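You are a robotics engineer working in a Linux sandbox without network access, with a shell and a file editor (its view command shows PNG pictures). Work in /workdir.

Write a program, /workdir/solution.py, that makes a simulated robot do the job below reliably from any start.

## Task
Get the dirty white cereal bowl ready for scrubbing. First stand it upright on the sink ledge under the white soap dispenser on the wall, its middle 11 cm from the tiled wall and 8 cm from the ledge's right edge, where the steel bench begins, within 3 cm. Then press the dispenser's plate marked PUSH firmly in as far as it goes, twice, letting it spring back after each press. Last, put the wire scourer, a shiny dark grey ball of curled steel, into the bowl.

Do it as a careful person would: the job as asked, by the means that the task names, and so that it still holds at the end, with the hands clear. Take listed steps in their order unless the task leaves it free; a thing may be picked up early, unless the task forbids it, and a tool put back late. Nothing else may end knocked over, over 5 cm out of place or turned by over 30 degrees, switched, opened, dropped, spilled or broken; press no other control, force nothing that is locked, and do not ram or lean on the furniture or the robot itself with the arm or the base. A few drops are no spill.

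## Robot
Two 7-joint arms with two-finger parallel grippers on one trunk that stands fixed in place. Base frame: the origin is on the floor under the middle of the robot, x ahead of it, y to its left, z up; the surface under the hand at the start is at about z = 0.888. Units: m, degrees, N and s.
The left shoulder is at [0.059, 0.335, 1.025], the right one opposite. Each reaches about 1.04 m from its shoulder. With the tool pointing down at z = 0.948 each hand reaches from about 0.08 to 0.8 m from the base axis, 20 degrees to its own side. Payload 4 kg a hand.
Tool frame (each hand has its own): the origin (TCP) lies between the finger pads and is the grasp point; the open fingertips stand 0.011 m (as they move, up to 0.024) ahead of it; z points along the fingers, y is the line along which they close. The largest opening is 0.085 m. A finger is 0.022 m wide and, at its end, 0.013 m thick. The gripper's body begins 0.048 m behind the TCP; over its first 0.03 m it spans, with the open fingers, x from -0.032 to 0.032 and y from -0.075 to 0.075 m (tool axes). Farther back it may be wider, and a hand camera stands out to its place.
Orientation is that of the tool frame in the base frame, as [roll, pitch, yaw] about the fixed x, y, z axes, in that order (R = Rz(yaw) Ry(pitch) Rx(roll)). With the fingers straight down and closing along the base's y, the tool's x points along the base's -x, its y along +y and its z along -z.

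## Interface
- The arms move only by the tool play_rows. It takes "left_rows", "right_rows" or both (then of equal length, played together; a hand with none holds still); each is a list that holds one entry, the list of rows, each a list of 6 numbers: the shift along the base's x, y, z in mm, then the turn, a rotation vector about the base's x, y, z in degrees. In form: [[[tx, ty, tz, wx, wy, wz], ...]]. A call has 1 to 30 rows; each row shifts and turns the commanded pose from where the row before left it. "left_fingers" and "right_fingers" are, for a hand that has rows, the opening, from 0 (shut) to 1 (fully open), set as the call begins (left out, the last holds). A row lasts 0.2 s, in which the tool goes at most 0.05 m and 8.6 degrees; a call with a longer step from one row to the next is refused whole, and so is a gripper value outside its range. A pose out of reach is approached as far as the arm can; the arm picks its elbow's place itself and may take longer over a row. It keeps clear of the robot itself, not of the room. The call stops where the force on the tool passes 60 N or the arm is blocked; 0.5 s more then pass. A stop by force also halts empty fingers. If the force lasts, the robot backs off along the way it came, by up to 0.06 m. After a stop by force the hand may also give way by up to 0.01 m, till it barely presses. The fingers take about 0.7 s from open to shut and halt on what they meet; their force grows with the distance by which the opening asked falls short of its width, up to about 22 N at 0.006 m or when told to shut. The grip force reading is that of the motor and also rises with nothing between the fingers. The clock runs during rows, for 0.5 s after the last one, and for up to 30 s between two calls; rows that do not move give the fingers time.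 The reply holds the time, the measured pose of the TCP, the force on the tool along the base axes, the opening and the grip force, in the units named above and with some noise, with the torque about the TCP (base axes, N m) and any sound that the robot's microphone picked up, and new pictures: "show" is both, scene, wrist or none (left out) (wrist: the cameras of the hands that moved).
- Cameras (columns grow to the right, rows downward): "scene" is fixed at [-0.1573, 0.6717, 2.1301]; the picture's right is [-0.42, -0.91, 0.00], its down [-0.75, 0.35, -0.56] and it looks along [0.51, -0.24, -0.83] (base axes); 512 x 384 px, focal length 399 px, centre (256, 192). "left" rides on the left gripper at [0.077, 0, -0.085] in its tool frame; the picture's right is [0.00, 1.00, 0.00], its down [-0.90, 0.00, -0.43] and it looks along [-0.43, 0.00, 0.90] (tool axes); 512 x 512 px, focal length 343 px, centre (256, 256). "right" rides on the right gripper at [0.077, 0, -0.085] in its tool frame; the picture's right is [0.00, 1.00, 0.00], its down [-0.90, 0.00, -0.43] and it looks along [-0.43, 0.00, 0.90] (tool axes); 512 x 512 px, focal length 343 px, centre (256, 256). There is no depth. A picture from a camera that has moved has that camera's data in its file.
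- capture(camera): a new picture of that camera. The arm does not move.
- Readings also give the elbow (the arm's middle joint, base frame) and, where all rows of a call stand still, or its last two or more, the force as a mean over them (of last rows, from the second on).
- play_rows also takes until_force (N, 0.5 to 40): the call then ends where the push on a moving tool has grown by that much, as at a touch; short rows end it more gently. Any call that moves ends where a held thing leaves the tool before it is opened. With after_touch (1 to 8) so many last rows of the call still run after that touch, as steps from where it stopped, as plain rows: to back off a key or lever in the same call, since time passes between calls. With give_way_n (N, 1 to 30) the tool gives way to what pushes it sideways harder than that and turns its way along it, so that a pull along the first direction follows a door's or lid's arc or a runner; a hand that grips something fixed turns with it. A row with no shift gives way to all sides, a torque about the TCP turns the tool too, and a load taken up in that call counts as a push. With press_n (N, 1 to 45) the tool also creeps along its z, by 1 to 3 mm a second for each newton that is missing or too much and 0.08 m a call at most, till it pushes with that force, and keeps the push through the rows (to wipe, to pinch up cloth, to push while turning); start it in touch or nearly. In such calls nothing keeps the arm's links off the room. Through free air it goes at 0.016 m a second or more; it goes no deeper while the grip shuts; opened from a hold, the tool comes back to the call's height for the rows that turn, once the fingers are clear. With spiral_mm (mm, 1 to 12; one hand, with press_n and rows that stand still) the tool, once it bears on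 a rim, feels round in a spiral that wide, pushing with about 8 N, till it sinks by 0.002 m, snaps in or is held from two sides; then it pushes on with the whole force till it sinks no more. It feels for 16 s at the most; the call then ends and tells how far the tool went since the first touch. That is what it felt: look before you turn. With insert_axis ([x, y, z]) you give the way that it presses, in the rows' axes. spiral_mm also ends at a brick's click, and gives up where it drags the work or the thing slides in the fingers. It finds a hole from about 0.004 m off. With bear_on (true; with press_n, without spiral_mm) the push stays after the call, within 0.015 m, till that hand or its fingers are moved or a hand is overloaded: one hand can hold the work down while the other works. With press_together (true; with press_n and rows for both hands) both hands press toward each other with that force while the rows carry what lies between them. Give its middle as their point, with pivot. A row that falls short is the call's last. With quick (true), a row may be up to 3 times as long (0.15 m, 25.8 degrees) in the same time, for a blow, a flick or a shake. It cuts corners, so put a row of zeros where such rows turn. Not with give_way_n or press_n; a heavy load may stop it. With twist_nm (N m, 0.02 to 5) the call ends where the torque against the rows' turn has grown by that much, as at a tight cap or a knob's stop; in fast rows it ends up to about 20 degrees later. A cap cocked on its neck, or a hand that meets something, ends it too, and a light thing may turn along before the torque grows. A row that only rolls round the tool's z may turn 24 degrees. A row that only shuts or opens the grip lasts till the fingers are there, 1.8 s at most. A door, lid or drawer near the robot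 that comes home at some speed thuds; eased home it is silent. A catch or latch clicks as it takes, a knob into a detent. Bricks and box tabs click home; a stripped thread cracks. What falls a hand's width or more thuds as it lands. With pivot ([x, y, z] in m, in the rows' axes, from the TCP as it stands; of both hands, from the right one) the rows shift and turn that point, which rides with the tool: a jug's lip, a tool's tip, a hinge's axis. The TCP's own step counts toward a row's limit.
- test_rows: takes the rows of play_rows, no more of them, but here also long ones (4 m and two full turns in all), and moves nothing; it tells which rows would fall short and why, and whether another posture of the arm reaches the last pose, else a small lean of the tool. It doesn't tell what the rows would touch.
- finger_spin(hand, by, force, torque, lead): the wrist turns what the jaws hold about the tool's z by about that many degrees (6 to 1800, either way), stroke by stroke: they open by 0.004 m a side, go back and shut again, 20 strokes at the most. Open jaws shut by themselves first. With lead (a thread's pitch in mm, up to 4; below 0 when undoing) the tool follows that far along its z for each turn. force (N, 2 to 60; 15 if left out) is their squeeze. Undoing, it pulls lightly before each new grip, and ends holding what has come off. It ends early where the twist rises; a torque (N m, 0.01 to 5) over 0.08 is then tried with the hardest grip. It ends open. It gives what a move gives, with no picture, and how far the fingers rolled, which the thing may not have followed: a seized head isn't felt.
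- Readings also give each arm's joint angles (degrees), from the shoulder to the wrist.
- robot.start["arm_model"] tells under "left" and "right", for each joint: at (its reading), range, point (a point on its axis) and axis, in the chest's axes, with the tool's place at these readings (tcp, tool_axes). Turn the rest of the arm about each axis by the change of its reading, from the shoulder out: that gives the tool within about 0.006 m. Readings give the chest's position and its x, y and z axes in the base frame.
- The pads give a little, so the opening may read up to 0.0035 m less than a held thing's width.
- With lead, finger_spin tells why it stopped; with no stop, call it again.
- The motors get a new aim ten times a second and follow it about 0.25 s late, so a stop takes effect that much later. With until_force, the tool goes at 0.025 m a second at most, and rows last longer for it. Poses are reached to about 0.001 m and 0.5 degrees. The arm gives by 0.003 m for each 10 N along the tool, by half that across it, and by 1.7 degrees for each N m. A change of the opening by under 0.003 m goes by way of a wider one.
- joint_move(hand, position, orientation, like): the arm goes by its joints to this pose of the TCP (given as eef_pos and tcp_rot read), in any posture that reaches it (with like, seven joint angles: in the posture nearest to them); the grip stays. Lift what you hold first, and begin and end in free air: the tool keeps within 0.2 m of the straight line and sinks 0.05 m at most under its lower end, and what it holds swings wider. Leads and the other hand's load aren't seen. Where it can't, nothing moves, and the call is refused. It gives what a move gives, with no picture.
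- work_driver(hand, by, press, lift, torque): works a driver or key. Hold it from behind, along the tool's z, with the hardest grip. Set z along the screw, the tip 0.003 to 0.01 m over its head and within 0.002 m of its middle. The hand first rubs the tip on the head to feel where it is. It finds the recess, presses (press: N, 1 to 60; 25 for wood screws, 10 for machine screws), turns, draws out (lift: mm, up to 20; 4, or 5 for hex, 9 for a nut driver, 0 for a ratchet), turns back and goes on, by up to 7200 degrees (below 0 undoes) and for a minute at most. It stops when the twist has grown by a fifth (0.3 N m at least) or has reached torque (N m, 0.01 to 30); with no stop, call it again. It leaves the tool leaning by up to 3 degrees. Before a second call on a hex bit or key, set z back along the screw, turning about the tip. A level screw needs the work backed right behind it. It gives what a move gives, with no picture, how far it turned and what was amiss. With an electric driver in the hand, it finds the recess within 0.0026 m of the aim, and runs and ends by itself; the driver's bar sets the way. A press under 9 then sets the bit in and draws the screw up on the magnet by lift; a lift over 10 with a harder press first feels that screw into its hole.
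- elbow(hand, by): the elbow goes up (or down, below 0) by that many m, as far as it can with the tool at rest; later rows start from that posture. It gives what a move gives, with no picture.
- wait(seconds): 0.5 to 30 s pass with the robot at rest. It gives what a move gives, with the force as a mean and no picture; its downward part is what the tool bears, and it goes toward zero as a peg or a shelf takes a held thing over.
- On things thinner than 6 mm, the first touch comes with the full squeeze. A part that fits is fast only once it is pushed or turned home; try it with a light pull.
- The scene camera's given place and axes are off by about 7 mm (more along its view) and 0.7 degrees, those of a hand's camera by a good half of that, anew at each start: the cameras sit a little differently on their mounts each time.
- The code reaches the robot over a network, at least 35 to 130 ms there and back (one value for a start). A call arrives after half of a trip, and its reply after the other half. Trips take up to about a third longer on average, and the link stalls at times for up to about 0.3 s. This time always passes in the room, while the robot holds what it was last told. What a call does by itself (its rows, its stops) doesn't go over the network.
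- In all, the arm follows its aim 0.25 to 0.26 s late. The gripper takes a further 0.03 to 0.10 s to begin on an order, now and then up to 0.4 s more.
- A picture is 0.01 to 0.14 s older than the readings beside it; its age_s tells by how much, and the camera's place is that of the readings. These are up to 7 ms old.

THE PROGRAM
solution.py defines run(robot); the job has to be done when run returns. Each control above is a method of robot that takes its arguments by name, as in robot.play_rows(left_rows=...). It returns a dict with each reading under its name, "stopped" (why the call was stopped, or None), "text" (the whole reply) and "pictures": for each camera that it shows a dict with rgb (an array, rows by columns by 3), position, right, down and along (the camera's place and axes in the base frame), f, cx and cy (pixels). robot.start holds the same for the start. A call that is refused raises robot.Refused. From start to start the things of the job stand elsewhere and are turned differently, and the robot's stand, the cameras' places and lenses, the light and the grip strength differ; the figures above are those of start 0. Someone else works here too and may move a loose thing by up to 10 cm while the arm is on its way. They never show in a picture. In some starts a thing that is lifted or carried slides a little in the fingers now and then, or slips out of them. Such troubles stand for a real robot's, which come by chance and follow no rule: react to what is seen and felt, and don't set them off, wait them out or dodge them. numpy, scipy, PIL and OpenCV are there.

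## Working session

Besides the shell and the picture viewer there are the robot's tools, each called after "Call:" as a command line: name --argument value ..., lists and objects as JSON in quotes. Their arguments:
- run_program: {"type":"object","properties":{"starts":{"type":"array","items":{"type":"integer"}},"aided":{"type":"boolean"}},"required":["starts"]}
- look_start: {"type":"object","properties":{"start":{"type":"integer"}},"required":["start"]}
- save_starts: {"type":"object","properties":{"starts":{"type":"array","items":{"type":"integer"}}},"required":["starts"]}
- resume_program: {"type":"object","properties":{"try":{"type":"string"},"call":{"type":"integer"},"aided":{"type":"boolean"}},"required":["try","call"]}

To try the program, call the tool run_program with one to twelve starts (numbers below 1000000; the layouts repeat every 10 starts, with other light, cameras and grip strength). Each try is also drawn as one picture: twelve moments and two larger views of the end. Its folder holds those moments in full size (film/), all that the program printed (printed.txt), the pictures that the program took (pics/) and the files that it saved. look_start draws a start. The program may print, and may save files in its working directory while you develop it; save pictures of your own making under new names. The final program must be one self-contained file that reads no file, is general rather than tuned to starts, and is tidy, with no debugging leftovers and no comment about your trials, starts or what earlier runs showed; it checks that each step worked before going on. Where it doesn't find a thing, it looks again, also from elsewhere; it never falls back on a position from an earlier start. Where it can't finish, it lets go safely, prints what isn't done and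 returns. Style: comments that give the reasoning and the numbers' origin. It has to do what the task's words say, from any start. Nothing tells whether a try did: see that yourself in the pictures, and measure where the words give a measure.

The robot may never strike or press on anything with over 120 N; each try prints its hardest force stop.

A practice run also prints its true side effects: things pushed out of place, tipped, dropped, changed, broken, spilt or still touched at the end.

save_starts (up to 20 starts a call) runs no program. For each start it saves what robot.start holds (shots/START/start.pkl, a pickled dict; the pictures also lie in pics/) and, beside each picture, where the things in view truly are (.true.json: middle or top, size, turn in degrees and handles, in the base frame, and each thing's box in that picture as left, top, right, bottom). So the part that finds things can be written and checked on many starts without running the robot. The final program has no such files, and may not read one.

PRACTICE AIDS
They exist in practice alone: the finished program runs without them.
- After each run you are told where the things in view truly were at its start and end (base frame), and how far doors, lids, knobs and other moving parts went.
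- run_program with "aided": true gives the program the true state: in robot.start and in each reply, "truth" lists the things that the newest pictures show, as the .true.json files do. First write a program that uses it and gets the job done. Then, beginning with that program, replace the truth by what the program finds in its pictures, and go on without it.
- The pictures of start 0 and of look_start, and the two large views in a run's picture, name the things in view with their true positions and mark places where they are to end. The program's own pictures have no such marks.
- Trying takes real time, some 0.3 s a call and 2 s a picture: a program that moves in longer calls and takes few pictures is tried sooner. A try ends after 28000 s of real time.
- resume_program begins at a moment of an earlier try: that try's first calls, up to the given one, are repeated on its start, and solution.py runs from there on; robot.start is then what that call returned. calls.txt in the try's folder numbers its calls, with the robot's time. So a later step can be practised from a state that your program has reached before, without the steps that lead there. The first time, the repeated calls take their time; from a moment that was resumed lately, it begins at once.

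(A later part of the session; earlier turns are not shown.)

```bash
cd /workdir && ls && wc -l src/sol.py && sed -n 1,330p src/sol.py
```

```text
ds.py
ed.py
exp.py
geo.py
lib0.py
lib1.py
mkvar.py
mont.py
pics
rep.py
runs
shots
solution.py
src
start0
t_sc.py
t_sc2.py
tl.py
tmp
770 src/sol.py
"""Gets the dirty cereal bowl ready for scrubbing, with the left arm and its hand camera.

The program measures the tiled wall, the seam between ledge and bench and the plate marked PUSH,
stands the bowl under the dispenser, presses the plate twice and lays the wire scourer into the
bowl. It looks again just before each grasp and checks each step before the next.

Lengths are in m and angles in degrees. Places in the room are given as (out, left, z): out from
the wall, left of the seam, and above the floor.
"""
import itertools

import cv2
import numpy as np
from scipy.ndimage import gaussian_filter1d, map_coordinates
from scipy.optimize import minimize
from scipy.spatial.transform import Rotation

UP = np.array([0.0, 0.0, 1.0])

# From the task and the robot's description.
GOAL_OUT, GOAL_LEFT, GOAL_TOLERANCE = 0.11, 0.08, 0.03
BENCH_Z = 0.888
SHOULDER = np.array([0.059, 0.335, 1.025])
MOUNT = np.array([0.077, 0.0, -0.085])
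FULL_OPENING = 0.085

# The arm's build: the wrist lies 0.31 behind the TCP, and the elbow's range keeps it between 0.27
# and 0.735 from the shoulder. The limits here leave a margin to both.
WRIST_BACK, WRIST_NEAR, WRIST_FAR = 0.31, 0.32, 0.71

# The measures of the sink and of the things themselves.
LEDGE_Z, BASIN_Z = 0.880, 0.60
BASIN_OUT, BASIN_LEFT = (0.135, 0.59), (0.175, 0.79)
BOWL_RADIUS, BOWL_HEIGHT = 0.075, 0.068
BALL_RADIUS, BALL_RISE = 0.038, 0.025      # the scourer is flattened: its middle lies this high

# At this height the hand and its load pass over bowl and rack, and its camera under the tap.
TRAVEL_Z = 1.02
ATTEMPTS = 6


class Hitch(Exception):
    """Something slipped, moved, blocked the arm or wasn't seen. The step may be tried again."""


# ---------------------------------------------------------------- geometry

def level(heading):
    """The level unit vector at this angle from the base's x."""
    return np.array([np.cos(np.radians(heading)), np.sin(np.radians(heading)), 0.0])


def aim(heading, dip, roll=0):
    """The tool pointing along a heading, dipped below level. At roll 0 the camera is on top."""
    ahead = Rotation.from_matrix([[0, 0, 1], [0, -1, 0], [1, 0, 0]])
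    return Rotation.from_euler("ZYX", [heading, dip, roll], degrees=True) * ahead


def behind(place, turn, distance):
    """The place that lies this far back along the tool's axis."""
    return place - turn.apply([0, 0, distance])


def wrist_reach(place, turn):
    return np.linalg.norm(behind(place, turn, WRIST_BACK) - SHOULDER)


def apart(first, second):
    """The distance between two places as seen from above."""
    return np.linalg.norm((first - second)[:2])


def plane(origin, first, firsts, second, seconds):
    """A grid of points: rows step along the first direction, columns along the second."""
    return origin + firsts[:, None, None] * first + seconds[None, :, None] * second


class Room:
    """The sink's frame, hung on a point at the wall's foot and on the heading toward the wall."""

    def __init__(self, corner, yaw):
        self.corner, self.yaw = corner, yaw
        self.axes = np.array([-level(yaw), level(yaw + 90), UP])

    def point(self, out, left, z):
        return self.corner + np.array([out, left, z]) @ self.axes

    def pose(self, out, left, z, heading, dip):
        return self.point(out, left, z), aim(self.yaw + heading, dip)

    def measure(self, points):
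        return np.moveaxis((points - self.corner) @ self.axes.T, -1, 0)

    def over_basin(self, points):
        """How far the points lie within the basin's outline; below 0 outside it."""
        out, left, _ = self.measure(points)
        return np.min([out - BASIN_OUT[0], BASIN_OUT[1] - out,
                       left - BASIN_LEFT[0], BASIN_LEFT[1] - left], axis=0)


# ---------------------------------------------------------------- seeing

def blur(image, sigma):
    return cv2.GaussianBlur(image, (0, 0), sigma)


def sample(image, pixels):
    return map_coordinates(image, [pixels[..., 1], pixels[..., 0]], order=1, mode="nearest")


def ramp(values, zero_at, one_at):
    return np.clip((values - zero_at) / (one_at - zero_at), 0, 1)


def dark_lines(image, size):
    """How much darker than its surroundings each stroke is that is thinner than size."""
    return cv2.morphologyEx(image, cv2.MORPH_BLACKHAT, np.ones(size, np.uint8))


def climb(score, guess, step):
    """The summit of score next to guess, to a tenth of step, and its height."""
    simplex = guess + np.vstack([np.zeros(len(guess)), np.eye(len(guess)) * step])
    fit = minimize(lambda x: -score(x), guess, method="Nelder-Mead",
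                   options=dict(initial_simplex=simplex, xatol=np.min(step) / 10, fatol=np.inf))
    return fit.x, -fit.fun


class View:
    """A picture of the hand camera, with the hand's state when it was taken."""

    def __init__(self, picture, hand):
        self.rgb = np.asarray(picture["rgb"], np.float32)
        # Steps in the logarithm are ratios of brightness, which light and exposure leave alone.
        # The 10 keeps the grain of black parts from counting.
        self.log = np.log(self.rgb.mean(axis=2) + 10)
        self.axes = np.array([picture[key] for key in ("right", "down", "along")], float)
        self.focal = picture["f"]
        self.centre = np.array([picture["cx"], picture["cy"]]) - 0.5
        self.tcp, self.turn, self.opening = hand.tcp, hand.turn, hand.opening
        self.mount = hand.mount

    @property
    def eye(self):
        return self.tcp + self.turn.apply(self.mount)

    def project(self, points):
        q = (points - self.eye) @ self.axes.T
        return self.centre + self.focal * q[..., :2] / np.maximum(q[..., 2:], 1e-3)

    def at_height(self, pixels, z):
        """Where the pixels' rays come down to the height z."""
        rays = (pixels - self.centre) / self.focal @ self.axes[:2] + self.axes[2]
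        return self.eye + rays * (z - self.eye[2]) / np.minimum(rays[..., 2:], -1e-3)

    def flatten(self, image, points, outside=0):
        """The image as it falls on a grid of points in the room."""
        pixels = self.project(points).astype(np.float32)
        return cv2.remap(image, pixels, None, cv2.INTER_LINEAR, borderValue=outside)


def find_mount(views):
    """Where the camera really sits on the tool, from pictures with the fingers fully open.

    It is off by about as much as the fingers have to spare beside the scourer. The black rubber
    pads (22 x 37.5 x 2 mm, ending 11 mm ahead of the TCP) are at a known place in every picture,
    so the camera is shifted till their outline lies on edges from dark to light.
    """
    view = views[0]
    image = blur(np.mean([v.log for v in views], axis=0), 1.0)
    y = view.opening / 2
    outline = np.array([[0.011, y + 0.002, -0.0265], [0.011, y + 0.002, 0.011],
                        [0.011, y, 0.011], [-0.011, y, 0.011], [-0.011, y, -0.0265]])
    edges, normals = [], []
    for side in (-1, 1):
        corners = view.tcp + view.turn.apply(outline * [1, side, 1])
        for a, b in (corners[0:2], corners[2:4], corners[3:5]):
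            du, dv = view.project(b) - view.project(a)
            edges.append(a + np.linspace(0.1, 0.9, 15)[:, None] * (b - a))
            normals.append([1.5 * side * np.array([-dv, du]) / np.hypot(du, dv)])
    edges, normals = np.array(edges), np.array(normals)

    def contrast(shifts):
        pixels = view.project(edges - view.turn.apply(shifts)[..., None, None, :])
        step = sample(image, pixels + normals) - sample(image, pixels - normals)
        return np.tanh(step / 0.6).mean(axis=(-1, -2))

    shifts = np.array(list(itertools.product(np.linspace(-0.018, 0.018, 31), repeat=3)))
    shift, score = climb(contrast, shifts[np.argmax(contrast(shifts))], 0.0005)
    note("mount", score, shift)
    return view.mount + shift if score > 0.45 else view.mount


def find_wall(views):
    """The tiled wall, as a Room hung on it, from two views side by side.

    Its heading is the one at which the grout lines between the courses run level, its distance the
    one at which the upright grout lines of both views fall together.
    """
    middle = np.mean([view.eye[1] for view in views])
    # The tiles are in plain view between the steel upstand (0.98) and the dispenser's foot (1.14).
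    heights, across = np.arange(1.0, 1.14, 0.002), np.arange(-0.25, 0.25, 0.002)

    def grout(x, yaw, size):
        points = plane(np.array([x, middle, 0]), UP, heights, level(yaw + 90), across)
        return [blur(np.minimum(dark_lines(view.flatten(view.log, points), size), 0.5), 1.0) for view in views]

    def levelness(yaw):
        return sum(lines.mean(axis=1).var() for lines in grout(0.9, yaw, (7, 1)))

    def agreement(x):
        a, b = grout(x, yaw, (1, 7))
        return np.sum(a * b) / (np.linalg.norm(a) * np.linalg.norm(b) + 1e-9)

    yaw = max(np.arange(-12, 12, 0.25), key=levelness)
    x = max(np.arange(0.75, 1.1, 0.001), key=agreement)
    note("wall", agreement(x), np.array([x, yaw]))
    return Room(np.array([x, middle, 0]), yaw) if agreement(x) > 0.4 else None


def find_plate(views, room):
    """The middle of the word PUSH: the point before the wall at which all views read it."""
    canvas = np.zeros((200, 500), np.uint8)
    cv2.putText(canvas, "PUSH", (40, 150), cv2.FONT_HERSHEY_SIMPLEX, 4, 255, 16)
    x, y, w, h = cv2.boundingRect(canvas)
    # At 1 mm a pixel: dark lettering of 43 x 12 mm with blank plate around it.
    word = cv2.resize(canvas[y:y + h, x:x + w], (43, 12), interpolation=cv2.INTER_AREA)
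    word = -blur(np.pad(word, 10).astype(np.float32), 1.0)
    word = (word - word.mean()) / (word.std() * word.size)

    heights, rights = np.arange(1.35, 1.0, -0.001), np.arange(-0.3, 0.3, 0.001)
    best, plate = 0.0, None
    for out in np.arange(0.06, 0.15, 0.002):
        points = plane(room.point(out, 0, 0), UP, heights, level(room.yaw - 90), rights)
        match = 1.0
        for view in views:
            flat = blur(view.flatten(view.log, points), 1.0)
            mean, square = (cv2.blur(image, word.shape[::-1]) for image in (flat, flat * flat))
            # The floor under the spread keeps blank parts from correlating by chance.
            spread = np.sqrt(np.abs(square - mean ** 2) + 0.02 ** 2)
            match = np.minimum(match, cv2.filter2D(flat, -1, word) / spread)
        if match.max() > best:
            best, plate = match.max(), points[np.unravel_index(np.argmax(match), match.shape)]
    note("plate", best, plate)
    return plate if best > 0.6 else None


def find_seam(views, room, plate):
    """The room hung on the seam, the thin dark joint where the bench begins.

    The goal is both under the dispenser and GOAL_LEFT from the seam, which tells where to seek
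    it and keeps out the sink's moulding to its left and the rack's wires to its right.
    """
    lefts = room.measure(plate)[1] - GOAL_LEFT + np.arange(-GOAL_TOLERANCE, GOAL_TOLERANCE, 0.001)
    outs = np.arange(0.04, 0.4, 0.002) - GOAL_OUT

    def darkness(view, slant):
        points = plane(room.point(GOAL_OUT, 0, BENCH_Z), -level(room.yaw + slant), outs, room.axes[1], lefts)
        lines = dark_lines(blur(view.flatten(view.log, points), 1.0), (1, 7))
        return np.minimum(lines, 0.1).mean(axis=0)

    # The camera's own tilt slants the line a little in each view. Most views have to agree on it.
    best = [np.max([darkness(view, slant) for slant in np.arange(-3, 3.1, 0.25)], axis=0) for view in views]
    score = np.median(gaussian_filter1d(best, 2.0), axis=0)
    seam = room.point(0, lefts[np.argmax(score)], 0)
    note("seam", score.max(), seam)
    return Room(seam, room.yaw) if score.max() > 0.02 else None


def find_bowl(view):
    """The middle of the upright bowl's rim: a level circle of its size, lighter within than without.

    The size tells it from the plate and the ramekin, the closed sharp edge from glare on steel.
    """
    cell = 0.002
    image = blur(view.log, 1.0)
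    spokes = np.array([level(angle) for angle in range(0, 360, 6)])
    points = plane(UP * (LEDGE_Z + BOWL_HEIGHT), level(0), np.arange(0.1, 1.1, cell),
                   level(90), np.arange(-0.3, 1.0, cell))
    flat = view.flatten(image, points, np.nan)
    votes = np.zeros_like(flat)
    for spoke in spokes[:, :2]:
        inner, outer = (np.roll(flat, -np.round(spoke * radius / cell).astype(int), (0, 1))
                        for radius in (BOWL_RADIUS - 0.003, BOWL_RADIUS + 0.003))
        votes += np.nan_to_num(np.tanh((inner - outer) / 0.2))

    def contrast(centre):
        # Glare can be lighter than the bowl, so here a step either way counts, as far as it is
        # across the rim and not along it.
        rim = view.project(centre + BOWL_RADIUS * spokes)
        along = np.roll(rim, 1, 0) - np.roll(rim, -1, 0)
        along *= 2 / np.linalg.norm(along, axis=1, keepdims=True)
        across, along = (np.abs(sample(image, rim + step) - sample(image, rim - step))
                         for step in (along[:, ::-1] * [1, -1], along))
        return np.tanh((across - along) / 0.15).mean()

    centre, score = climb(contrast, points[np.unravel_index(np.argmax(votes), votes.shape)], cell)
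    note("bowl", score, centre)
    return centre if score > 0.55 and abs(centre[2] - LEDGE_Z - BOWL_HEIGHT) < 0.02 else None


def wire_map(view, zoom):
    """From 0 to 1, how much each pixel of the zoomed picture looks like curled steel.

    Curls have edges in all directions (unlike seams and rims), no colour (unlike the cloth and the
    green pads) and gaps darker than most of the picture (unlike print and glare).
    """
    rgb = cv2.resize(view.rgb, None, fx=zoom, fy=zoom, interpolation=cv2.INTER_AREA)
    grey = blur(np.log(rgb.mean(axis=2) + 10), 0.7)
    du, dv = np.gradient(grey)
    uu, vv, uv = (blur(product, 2.5) for product in (du * du, dv * dv, du * dv))
    curly = np.sqrt(np.abs((uu + vv) / 2 - np.hypot((uu - vv) / 2, uv)))
    tint = np.log(blur(rgb, 1.5) + 10)
    tint -= tint.mean(axis=2, keepdims=True)
    # The picture is mostly steel, so its median tint is the camera's colour cast.
    colour = np.linalg.norm(tint - np.median(tint, axis=(0, 1)), axis=2)
    dark = np.median(grey) - blur(cv2.erode(grey, np.ones((3, 3), np.uint8)), 1.5)
    return ramp(curly, 0.015, 0.06) * ramp(colour, 0.25, 0.12) * ramp(dark, 0.0, 0.35)


def find_scourer(view, room):
    """The scourer's middle, on the worktop or the basin's floor: a lone disc of curls.

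    The disc must have the size that the ball would show there, which leaves out the drain's plug;
    it must be curly throughout and plain around, which leaves out the tap's reflections.
    """
    def radius_at(places):
        return view.focal * BALL_RADIUS / ((places - view.eye) @ view.axes[2])

    spokes = np.array([level(angle)[:2] for angle in range(0, 360, 15)], np.float32)
    size = 22       # pictures are zoomed to this radius, at which a curl is still a pixel thick
```

```bash
cd /workdir && sed -n 330,760p src/sol.py
```

```text
    size = 22       # pictures are zoomed to this radius, at which a curl is still a pixel thick
    best, ball = 0.0, None
    for radius in np.geomspace(16, 100, 11):
        zoom = size / radius
        wire = blur(wire_map(view, zoom), 3.5)
        pixels = np.dstack(np.indices(wire.shape, np.float32)[::-1])
        inside, around = (np.array([cv2.remap(wire, pixels + step, None, cv2.INTER_LINEAR) for step in steps])
                          for steps in (0.6 * size * spokes[::3], 1.4 * size * spokes[::2]))
        score = (inside.mean(axis=0) + inside.min(axis=0)) / 2 - around.mean(axis=0)
        top, low = (view.at_height((pixels + 0.5) / zoom - 0.5, z + BALL_RISE) for z in (LEDGE_Z, BASIN_Z))
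        falls = room.over_basin(top) > BALL_RADIUS
        places = np.where(falls[..., None], low, top)
        score *= (np.abs(radius_at(places) / radius - 1) < 0.12) & (~falls | (room.over_basin(low) > 0))
        if score.max() > best:
            best, ball = score.max(), places[np.unravel_index(np.argmax(score), score.shape)]
    if best < 0.65:
        note("scourer", best, ball)
        return None

    # The disc's edge gives its middle more finely than its body does.
    size = 36
    zoom = size / radius_at(ball)
    wire = blur(wire_map(view, zoom), 2.0)

    def contrast(circle):
        inner, outer = (sample(wire, circle[:2] + (circle[2] + step) * spokes) for step in (-4, 4))
        return np.mean(inner - outer)

    circle, _ = climb(contrast, np.append((view.project(ball) + 0.5) * zoom - 0.5, size), 1.5)
    ball = view.at_height((circle[:2] + 0.5) / zoom - 0.5, ball[2])
    note("scourer", best, ball)
    return ball


# ---------------------------------------------------------------- moving

class Hand:
    """The left hand, moved along straight lines."""

    def __init__(self, robot):
        self.robot, self.reading, self.mount = robot, robot.start, MOUNT
        self.view = View(robot.start["pictures"]["left"], self)

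    @property
    def tcp(self):
        return np.array(self.reading["left_eef_pos"])

    @property
    def turn(self):
        return Rotation.from_euler("xyz", self.reading["left_tcp_rot"], degrees=True)

    @property
    def opening(self):
        return self.reading["left_opening"]

    @property
    def force(self):
        return np.array(self.reading["left_wrist_force"])

    def look(self):
        # A picture is up to 0.14 s older than its readings, so the arm first comes to rest.
        self.play([np.zeros(6)], show="wrist")
        self.view = View(self.reading["pictures"]["left"], self)
        return self.view

    def play(self, rows, **options):
        """Plays rows (mm and degrees). True if a touch that was asked for ended them."""
        for first in range(0, len(rows), 30):
            chunk = np.array(rows[first:first + 30], float).tolist()
            self.reading = self.robot.play_rows(left_rows=[chunk], **options)
            why = self.reading["stopped"]
            if why and "as much as was asked" in why:
                return True
            if why:
                raise Hitch(why.split(";")[0])
        return False

    def move(self, *poses, step=0.035, **options):
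        """Goes through the poses, step m and 7 degrees a row at most. True if it touched."""
        rows, place, turn = [], self.tcp, self.turn
        for next_place, next_turn in poses:
            shift, spin = next_place - place, (next_turn * turn.inv()).as_rotvec(degrees=True)
            count = int(max(np.linalg.norm(shift) / step, np.linalg.norm(spin) / 7)) + 1
            rows += [np.append(1000 * shift, spin) / count] * count
            place, turn = next_place, next_turn
        if self.play(rows, **options):
            return True
        if np.linalg.norm(self.tcp - place) > 0.015:
            raise Hitch("the arm fell short of a pose")
        return False

    def grip(self, opening):
        """Sets the fingers to an opening in m; the rows at rest give them their 0.7 s."""
        self.play([np.zeros(6)] * 3, left_fingers=opening / FULL_OPENING)


class Job:
    def __init__(self, robot):
        self.hand = Hand(robot)
        self.views = [self.hand.view]
        self.room = self.plate = self.goal = self.bowl = None
        self.holding = False

    # ------------------------------------------------------------ the room

    def turn_camera_forward(self):
        """Spins the hanging hand, the way that unwinds the last joint, till its camera leads.

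        Meanwhile it sinks, so that the wrist is under the wall shelf before it goes forward.
        """
        hand = self.hand
        x, y, _ = hand.turn.apply([1, 0, 0])
        spin = min(np.array([-360, 0, 360]) - np.degrees(np.arctan2(y, x)),
                   key=lambda angle: abs(hand.reading["left_joint angles"][6] - angle))
        hand.play([np.array([0, 0, 1000 * (1.18 - hand.tcp[2]), 0, 0, spin]) / 30] * 30, left_fingers=1)

    def survey(self):
        """Finds wall, plate and seam from two viewpoints, or else from two others."""
        self.turn_camera_forward()
        for y in (0.33, 0.22, 0.40):
            pair = []
            for side in (-0.07, 0.07):
                # From here the picture spans the dispenser's foot, the tiles and the ledge.
                self.hand.move((np.array([0.52, y + side, 1.20]), aim(0, 23)))
                pair.append(self.hand.look())
            self.views += pair
            self.hand.mount = find_mount(self.views)
            for view in self.views:
                view.mount = self.hand.mount
            wall = find_wall(pair)
            self.plate = find_plate(pair, wall) if wall else None
            self.room = find_seam([self.views[0]] + pair, wall, self.plate) if self.plate is not None else None
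            if self.room:
                # The extra 4 mm keep the bowl's foot well off the sink's raised edge at the seam.
                self.goal = self.room.point(GOAL_OUT, GOAL_LEFT + 0.004, LEDGE_Z + BOWL_HEIGHT)
                return
        raise Hitch("the wall, the dispenser or the ledge's edge was not found")

    def lookout_over(self, place):
        """The pose that points at a place on the worktop from 24 cm, which shows it above the
        fingers. It is steep near the robot, for reach, and flat near the wall, under the shelf."""
        turn = aim(self.room.yaw, np.interp(self.room.measure(place)[0], [0.2, 0.55], [45, 80]))
        return behind(place, turn, 0.24), turn

    def ledge_lookouts(self):
        """Three overlapping views along the ledge and one over the bench beside it."""
        return [self.lookout_over(self.room.point(out, left, LEDGE_Z + BOWL_HEIGHT))
                for out, left in ((0.13, 0.1), (0.31, 0.1), (0.49, 0.1), (0.49, -0.1))]

    def search(self, find, lookouts, name):
        for lookout in lookouts:
            self.hand.move(lookout, left_fingers=1)
            place = find(self.hand.look())
            if place is not None:
                return place
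        raise Hitch(f"the {name} was not found")

    def withdraw(self):
        """Backs out along the tool's axis up to the travelling height."""
        hand = self.hand
        if hand.tcp[2] < LEDGE_Z - 0.03:
            # Out of the basin by way of its middle, which is clear of the tap.
            hand.move((behind(hand.tcp, hand.turn, 0.04), hand.turn), (self.basin_gate, hand.turn))
        fall = -hand.turn.apply([0, 0, 1])[2]
        if hand.tcp[2] < TRAVEL_Z - 0.005:
            hand.move((behind(hand.tcp, hand.turn, (TRAVEL_Z - hand.tcp[2]) / fall), hand.turn))

    @property
    def basin_gate(self):
        return self.room.point(0.40, 0.47, LEDGE_Z)

    def let_go(self):
        """Sets down what the fingers still hold, on whatever is below, and backs away."""
        hand = self.hand
        if self.holding and hand.opening > 0.003:
            floor = BASIN_Z if self.room.over_basin(hand.tcp) > 0.06 else LEDGE_Z
            hand.move((np.append(hand.tcp[:2], floor + 0.035), hand.turn), step=0.005, until_force=3)
            hand.grip(min(hand.opening + 0.04, FULL_OPENING))
        self.holding = False
        self.withdraw()

    def attempt(self, step):
        """Runs a step, and after a hitch frees the hand and runs it again."""
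        for remaining in reversed(range(ATTEMPTS)):
            try:
                return step()
            except Hitch as hitch:
                print(f"Hitch: {hitch}.")
                self.let_go()
                if not remaining:
                    raise

    # ------------------------------------------------------------ the bowl

    def rim_grip(self, bowl, side):
        """The pose that pinches the rim at this bearing from the bowl's middle.

        The fingers lean 20 degrees, as the bowl's wall does, so the bowl stays level in them.
        The TCP is on that wall 12 mm below the lip, where its radius is 69 mm.
        """
        return bowl + 0.069 * level(side) - 0.012 * UP, aim(side + 180, 70, -90)

    def grip_side(self, bowl):
        """The side of the rim that faces the room, or one more to the left if that is too near
        the shoulder to be reached. The rack stands on the right."""
        for side in self.room.yaw + np.arange(170, 80, -10):
            if wrist_reach(*self.rim_grip(bowl, side)) > WRIST_NEAR:
                break
        return side

    def look_for_bowl(self):
        last = [] if self.bowl is None else [self.lookout_over(self.bowl)]
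        self.bowl = self.search(find_bowl, last + self.ledge_lookouts(), "bowl")

    def pick_bowl(self):
        hand = self.hand
        side = self.grip_side(self.bowl)
        # Someone may have moved the bowl, so it is looked at twice more on the way in. At the
        # second look the fingertips are 2 cm above the rim.
        for distance in (0.11, 0.05):
            place, turn = self.rim_grip(self.bowl, side)
            hand.move((behind(place, turn, distance), turn), left_fingers=0.55)
            seen = find_bowl(hand.look())
            moved = seen is None or apart(seen, self.bowl) > 0.025
            self.bowl = self.bowl if seen is None else seen
            if moved:
                raise Hitch("the bowl is no longer where it was")
        place, turn = self.rim_grip(self.bowl, side)
        hand.move((behind(place, turn, 0.04), turn))
        if hand.move((place, turn), step=0.005, until_force=6):
            raise Hitch("a finger came down on the bowl")
        hand.grip(0)
        self.holding = True
        # Flat pads on the curved wall stay about 11 mm apart.
        if not 0.004 < hand.opening < 0.02:
            raise Hitch("the fingers did not close on the bowl's rim")
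        return side

    def carry_bowl(self, side):
        """Along the ledge, only 25 mm above it: a bowl that slips out lands whole and upright."""
        hand, room = self.hand, self.room
        lift, last_side = 0.025 * UP, self.grip_side(self.goal)
        goal = np.append(self.goal[:2], self.bowl[2])
        hand.move((hand.tcp + lift, hand.turn), step=0.008)
        # First over to the goal's line, so that the way along it passes the rack.
        out, _, z = room.measure(self.bowl)
        line = room.point(out, GOAL_LEFT + 0.01, z)
        hand.move(*[self.rim_grip(line + share * (goal - line) + lift, side + share * (last_side - side))
                    for share in np.linspace(0, 1, 5)], step=0.02)
        if hand.opening < 0.003:
            raise Hitch("the bowl slipped out")
        self.bowl = goal
        if not hand.move(self.rim_grip(goal - 0.02 * UP, last_side), step=0.003, until_force=4):
            raise Hitch("the ledge was not felt under the bowl")
        hand.grip(0.042)
        self.holding = False
        self.withdraw()

    def bowl_at_goal(self):
        self.look_for_bowl()
        # Half the tolerance is left for the error of the measurement.
        return apart(self.bowl, self.goal) < GOAL_TOLERANCE / 2

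    def place_bowl(self):
        if not self.bowl_at_goal():
            self.carry_bowl(self.pick_bowl())
            if not self.bowl_at_goal():
                raise Hitch("the bowl is not at its place")

    # ------------------------------------------------------------ the dispenser

    def press_twice(self):
        hand, room = self.hand, self.room
        ahead, turn = level(room.yaw), aim(room.yaw, 0)
        plate = self.plate
        hand.move((plate - 0.11 * ahead, turn), left_fingers=0)
        # The shut fingertips are 24 mm ahead of the TCP, so this leaves 20 mm of air.
        clear = plate - 0.044 * ahead
        hand.move((clear, turn))
        for _ in range(2):
            if not hand.move((plate, turn), step=0.002, until_force=3):
                raise Hitch("the plate was not felt")
            touch, pushed = hand.tcp, 0
            # The spring holds about 9 N at the end of its 12 mm. 25 N is well past it, and each
            # 3 mm more only bends the arm by 10 N.
            while -hand.force @ ahead < 25 and pushed < 36:
                step = 3 if pushed else 15
                hand.play([np.append(3 * ahead, [0, 0, 0])] * (step // 3) + [np.zeros(6)] * 2)
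                pushed += step
            travel, force = (hand.tcp - touch) @ ahead, -hand.force @ ahead
            # Back to where the plate was first felt: if it has sprung back, it is felt there again.
            hand.play([np.append(-pushed / 5 * ahead, [0, 0, 0])] * 5 + [np.zeros(6)] * 5)
            spring = -hand.force @ ahead
            note("press", force, np.array([travel, spring, (touch - plate) @ ahead]))
            hand.move((clear, turn), step=0.005)
            hand.play([np.zeros(6)] * 5)
            if force < 25 or travel < 0.005:
                raise Hitch("the plate did not go in to its stop")
        hand.move((plate - 0.12 * ahead, turn))

    # ------------------------------------------------------------ the scourer

    def crowded(self, ball):
        """Whether the scourer lies behind the basin, where the cleaning things stand."""
        out, left, z = self.room.measure(ball)
        return z > LEDGE_Z and out < 0.22 and left > 0.3

    def scourer_turn(self, ball):
        room = self.room
        if self.crowded(ball):
            # From over the basin, the one free side. The arm only reaches the back corner with a
            # dip under 30; a heading of 36 halves the gap between the bottles and the cupboard;
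            # the roll lifts the finger that is over the ledge and its flat pads.
            return aim(room.yaw + 36, 27, -10)
        # Elsewhere: the steepest grasp in reach that keeps clear of the basin's sides, the wall
        # with its dispenser and the bowl. The hand is taken as balls (x, y, z, radius in the tool
        # frame) at the fingertips, the knuckles, the camera and along the wrist.
        parts = np.array([[0, 0.048, 0.005, 0.012], [0, -0.048, 0.005, 0.012], [0, 0.055, -0.06, 0.025],
                          [0, -0.055, -0.06, 0.025], [0.07, 0, -0.09, 0.04], [0, 0, -0.15, 0.05],
                          [0, 0, -0.23, 0.05], [0, 0, -WRIST_BACK, 0.06]])
        bearing = np.degrees(np.arctan2(*(ball - SHOULDER)[1::-1]))
        best, choice = -np.inf, None
        for swing, dip, roll in itertools.product(range(-30, 31, 15), range(40, 81, 5), range(-75, 76, 15)):
            turn = aim(bearing + swing, dip, roll)
            if not WRIST_NEAR < wrist_reach(ball, turn) < WRIST_FAR:
                continue
            points = ball + turn.apply(parts[:, :3])
            out, _, z = room.measure(points)
            gaps = np.min([np.maximum(z - LEDGE_Z, room.over_basin(points)), out - np.where(z > 1.0, 0.12, 0.03),
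                           np.linalg.norm(points - self.bowl + 0.02 * UP, axis=1) - BOWL_RADIUS], axis=0)
            worth = 1000 * np.minimum(gaps - parts[:, 3], 0.015).sum() - (abs(swing) + abs(roll) + abs(dip - 70)) / 30
            if worth > best:
                best, choice = worth, turn
        if choice is None:
            raise Hitch("the scourer is out of reach")
        return choice

    def look_for_scourer(self):
        # Behind the basin, down into its far and its near half, then the ledge.
        lookouts = [self.room.pose(*pose) for pose in ((0.40, 0.49, 1.06, 42, 27), (0.40, 0.42, 1.04, 25, 50),
                                                       (0.48, 0.42, 1.08, 25, 75))]
        return self.search(lambda view: find_scourer(view, self.room), lookouts + self.ledge_lookouts(), "scourer")

    def pick_scourer(self):
        hand = self.hand
        ball = self.look_for_scourer()
        turn = self.scourer_turn(ball)
        if ball[2] < LEDGE_Z:
            hand.move((self.basin_gate + 0.14 * UP, turn), (self.basin_gate, turn))
        # The TCP stops 8 mm short of the ball's middle and 7 mm above it: deep enough for a firm
        # hold, and the fingertips stay off what lies behind and below.
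        offset = turn.apply([0.007, 0, -0.008]) if self.crowded(ball) else 0.004 * UP
        for distance in (0.13, 0.06):
            hand.move((behind(ball + offset, turn, distance), turn), left_fingers=0.080 / FULL_OPENING)
            seen = find_scourer(hand.look(), self.room)
            if seen is None or np.linalg.norm(seen - ball) > 0.03:
                raise Hitch("the scourer is no longer where it was")
            ball = seen
        hand.move((behind(ball + offset, turn, 0.05), turn))
        if hand.move((ball + offset, turn), step=0.004, until_force=6):
            raise Hitch("a finger met something beside the scourer")
        if self.crowded(ball):
            self.ease_out(turn)
        for opening in (0.021, 0.010):
            hand.play([np.zeros(6)], left_fingers=opening / FULL_OPENING)
        hand.grip(0)
        self.holding = True
        # The ball squeezes to about 15 mm.
        if hand.opening < 0.004:
            raise Hitch("the fingers closed on nothing")

    def ease_out(self, turn):
        """Closes in stages while drawing back and up.

        The fingertips advance as they close and the soft ball bulges; either would push it into
        what stands behind it. The early step to the right keeps the left finger off the cloth.
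        """
        back = turn.apply([0, 0, -1]) * [1, 1, 0]
        back /= np.linalg.norm(back)
        axes = np.array([back, np.cross(UP, back), UP])
        # The opening, then the shift back, to the right and up, all in mm.
        for opening, *shift in STAGES:
            row = np.append(np.array(shift) @ axes / 2, [0, 0, 0])
            self.hand.play([row, row], left_fingers=opening / 1000 / FULL_OPENING)
        self.hand.move((self.hand.tcp + 0.025 * back + 0.02 * UP, turn), step=0.006)

    def deliver_scourer(self):
        hand, room = self.hand, self.room
        self.withdraw()
        if room.measure(hand.tcp)[1] > 0.3:
            hand.move((room.point(0.40, 0.47, TRAVEL_Z), hand.turn))
        # From here the bowl shows above the ball in the fingers.
        hand.move(room.pose(0.36, 0.14, 1.05, 10, 50), room.pose(0.26, 0.09, 1.07, 0, 50))
        seen = find_bowl(hand.look())
        if hand.opening < 0.004:
            raise Hitch("the scourer slipped out")
        out, left, z = room.measure(self.bowl if seen is None else seen)
        # The camera stands 14 cm above the TCP and the dispenser hangs 20 cm above the rim, so
        # the hand comes in low and at a slant. At the rim's height the ball meets the bottom.
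        hand.move(room.pose(out + 0.035, left, z + 0.055, 0, 50), step=0.02)
        hand.move(room.pose(out + 0.005, left, z - 0.003, 0, 50), step=0.005, until_force=4)
        hand.grip(0.076)
        self.holding = False
        self.withdraw()

    def scourer_in_bowl(self):
        self.look_for_bowl()
        ball = find_scourer(self.hand.view, self.room)
        return ball is not None and apart(ball, self.bowl) < BOWL_RADIUS - BALL_RADIUS / 2

    def place_scourer(self):
        if self.room.measure(self.hand.tcp)[0] < 0.2 and self.scourer_in_bowl():
            return
        self.hand.move(self.room.pose(0.38, 0.16, 1.12, 15, 35))
        self.pick_scourer()
        self.deliver_scourer()
        if not self.scourer_in_bowl():
            raise Hitch("the scourer is not in the bowl")


STAGES = [(76, 1, 3, 0), (71, 2, 2, 1), (67, 2, 1, 1), (63, 2, 0, 2), (59, 2, 0, 3), (53, 2, 0, 3),
          (45, 3, 0, 3), (36, 4, 0, 2)]


def note(*what):
    pass


def run(robot):
    job = Job(robot)
    try:
```

```bash
cd /workdir && sed -n 760,1200p src/sol.py; cat src/dev.py ed.py rep.py tl.py
```

```text
    try:
        job.survey()
        job.bowl = find_bowl(job.views[0])
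        job.attempt(job.place_bowl)
        job.press_twice()
        job.attempt(job.place_scourer)
        job.attempt(job.place_bowl)
        job.hand.move(job.room.pose(0.36, 0.10, 1.16, 0, 40))
        print("Done.")
    except (Hitch, robot.Refused) as hitch:
        print("Not done:", hitch)

# ======================= dev wrapper (never in the final program)
import pickle, time
LOG=[]; NOTES=[]; CUR={}
def _T(name):
    for t in CUR['hand'].reading.get('truth',[]):
        if t['name']==name: return t
def note(kind,score,val):
    ref=None
    if kind=='bowl' and _T('cereal bowl'): ref=np.array(_T('cereal bowl')['centre'])+[0,0,.034]
    if kind=='scourer' and _T('wire scourer'): ref=np.array(_T('wire scourer')['centre'])
    if kind=='plate': ref=CUR.get('pad')
    if kind=='seam' and 'pad' in CUR: ref=CUR['pad']*[1,1,0]+[.104,-.07,0]
    s=f'{kind} {score:.2f} '
    if val is None: s+='-'
    elif ref is not None: s+='e'+str(np.round((val-ref)*1000).astype(int).tolist())
    else: s+=str(np.round(val,4).tolist())
    NOTES.append(f"{CUR['hand'].reading['time_s']:.0f}s "+s)
_View=View.__init__
def _vi(self,picture,hand):
    _View(self,picture,hand); CUR['hand']=hand
    LOG.append(dict(pic={k:(cv2.imencode('.png',np.asarray(v,np.uint8))[1] if k=='rgb' else v) for k,v in picture.items()},reading={k:v for k,v in hand.reading.items() if k not in('pictures','text','arm_model')},mount=hand.mount))
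View.__init__=_vi
_play=Hand.play; CALLS=[]
def _pl(self,rows,**o):
    try: return _play(self,rows,**o)
    finally:
        r=self.reading; CALLS.append(f"{r['time_s']:.1f} n{len(rows)} {o} p{r['left_eef_pos']} F{r['left_wrist_force']} op{r['left_opening']} q{[round(x) for x in r['left_joint angles']]} el{r['left_elbow']} {(r['stopped'] or '')[:70]}")
Hand.play=_pl
_run=run
def run(robot):
    for t in robot.start.get('truth',[]):
        if 'push pad' in t['name']: CUR['pad']=np.array(t['handles'][0])
    t=time.process_time()
    try: _run(robot)
    finally:
        pickle.dump(LOG,open('log.pkl','wb')); open('notes.txt','w').write('\n'.join(NOTES)+'\n'); open('moves.txt','w').write('\n'.join(CALLS)+'\n')
        print('cpu %.0f'%(time.process_time()-t),'sim',CUR['hand'].reading['time_s'])
class Ed:
    def __init__(s,f='/workdir/src/sol.py'): s.f=f; s.s=open(f).read()
    def rep(s,a,b):
        assert s.s.count(a)==1,(s.s.count(a),a); s.s=s.s.replace(a,b)
    def between(s,a,b,new):
        assert s.s.count(a)==1,(s.s.count(a),a)
        i=s.s.index(a); j=s.s.index(b,i); s.s=s.s[:i]+new+s.s[j:]
    def save(s):
        open(s.f,'w').write(s.s); open('/workdir/solution.py','w').write(open('/workdir/src/sol.py').read()+open('/workdir/src/dev.py').read())
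import sys,glob,pickle,numpy as np,re
# summary of dev runs: rep.py 011 [v]
REF=[('scouring pad','lo',[0.811,0.972,0.894]),('scouring pad','up',[0.831,0.993,0.919]),('microfibre cloth','cl',[0.69,1.102,0.902]),('wad of empty wrappers','wad',[0.82,1.071,0.912]),('empty descaler sachet','sach',[0.814,1.101,0.962]),('cream cleaner bottle','bot',[0.811,0.904,1.028])]
for d in sorted(glob.glob(f'runs/{sys.argv[1]}_start*'),key=lambda x:int(x.split('start')[1])):
    N=open(d+'/notes.txt').read().strip().split('\n'); L=pickle.load(open(d+'/log.pkl','rb'))
    print(d[5:],'|',open(d+'/printed.txt').read().strip().replace('\n',' ')[:400])
    if len(sys.argv)>2: print('   ','; '.join(re.sub(r'^\d+s ','',n).replace(', ',',') for n in N))
import pickle,json,glob,os,sys,cv2,numpy as np
from scipy.spatial.transform import Rotation as Rot
sys.path.insert(0,'/workdir/src')
np.set_printoptions(precision=4,suppress=True,linewidth=170)
def startview(E,s):
    st=pickle.load(open(f'/workdir/shots/{s}/start.pkl','rb'))
    return E.View(st['pictures']['left'],np.array(st['left_eef_pos']),Rot.from_euler('xyz',st['left_tcp_rot'],degrees=True),st['left_opening'])
def truth(s):
    T={}
    for c in ('scene','left','right'):
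        for t in json.load(open(f'/workdir/shots/{s}/pics/000_{c}.true.json'))['things']: T.setdefault(t['name'],t)
    return T
class H: pass
def logviews(E,d):
    L=pickle.load(open(f'/workdir/runs/{d}/log.pkl','rb')); out=[]
    for l in L:
        r=l['reading']; h=H(); h.tcp=np.array(r['left_eef_pos']); h.turn=Rot.from_euler('xyz',r['left_tcp_rot'],degrees=True); h.opening=r['left_opening']; h.mount=L[-1]['mount']
        p=dict(l['pic']); p['rgb']=cv2.imdecode(p['rgb'],1); v=E.View(p,h); v.truth={}; v.all=r.get('truth',[]); v.t=r['time_s']
        for t in r.get('truth',[]): v.truth.setdefault(t['name'],t)
        out.append(v)
    return out
def montage(vs,cols=4,sc=.6,name='tmp/m.png'):
    ims=[]
    for i,v in enumerate(vs):
        im=cv2.resize(v.rgb[:,:,::-1].astype(np.uint8),None,fx=sc,fy=sc,interpolation=cv2.INTER_AREA); cv2.putText(im,'%.0fs'%v.t,(4,16),0,.55,(0,255,255),2); ims.append(im)
    while len(ims)%cols: ims.append(ims[0]*0)
    cv2.imwrite('/workdir/'+name,np.vstack([np.hstack(ims[i:i+cols]) for i in range(0,len(ims),cols)]))
```

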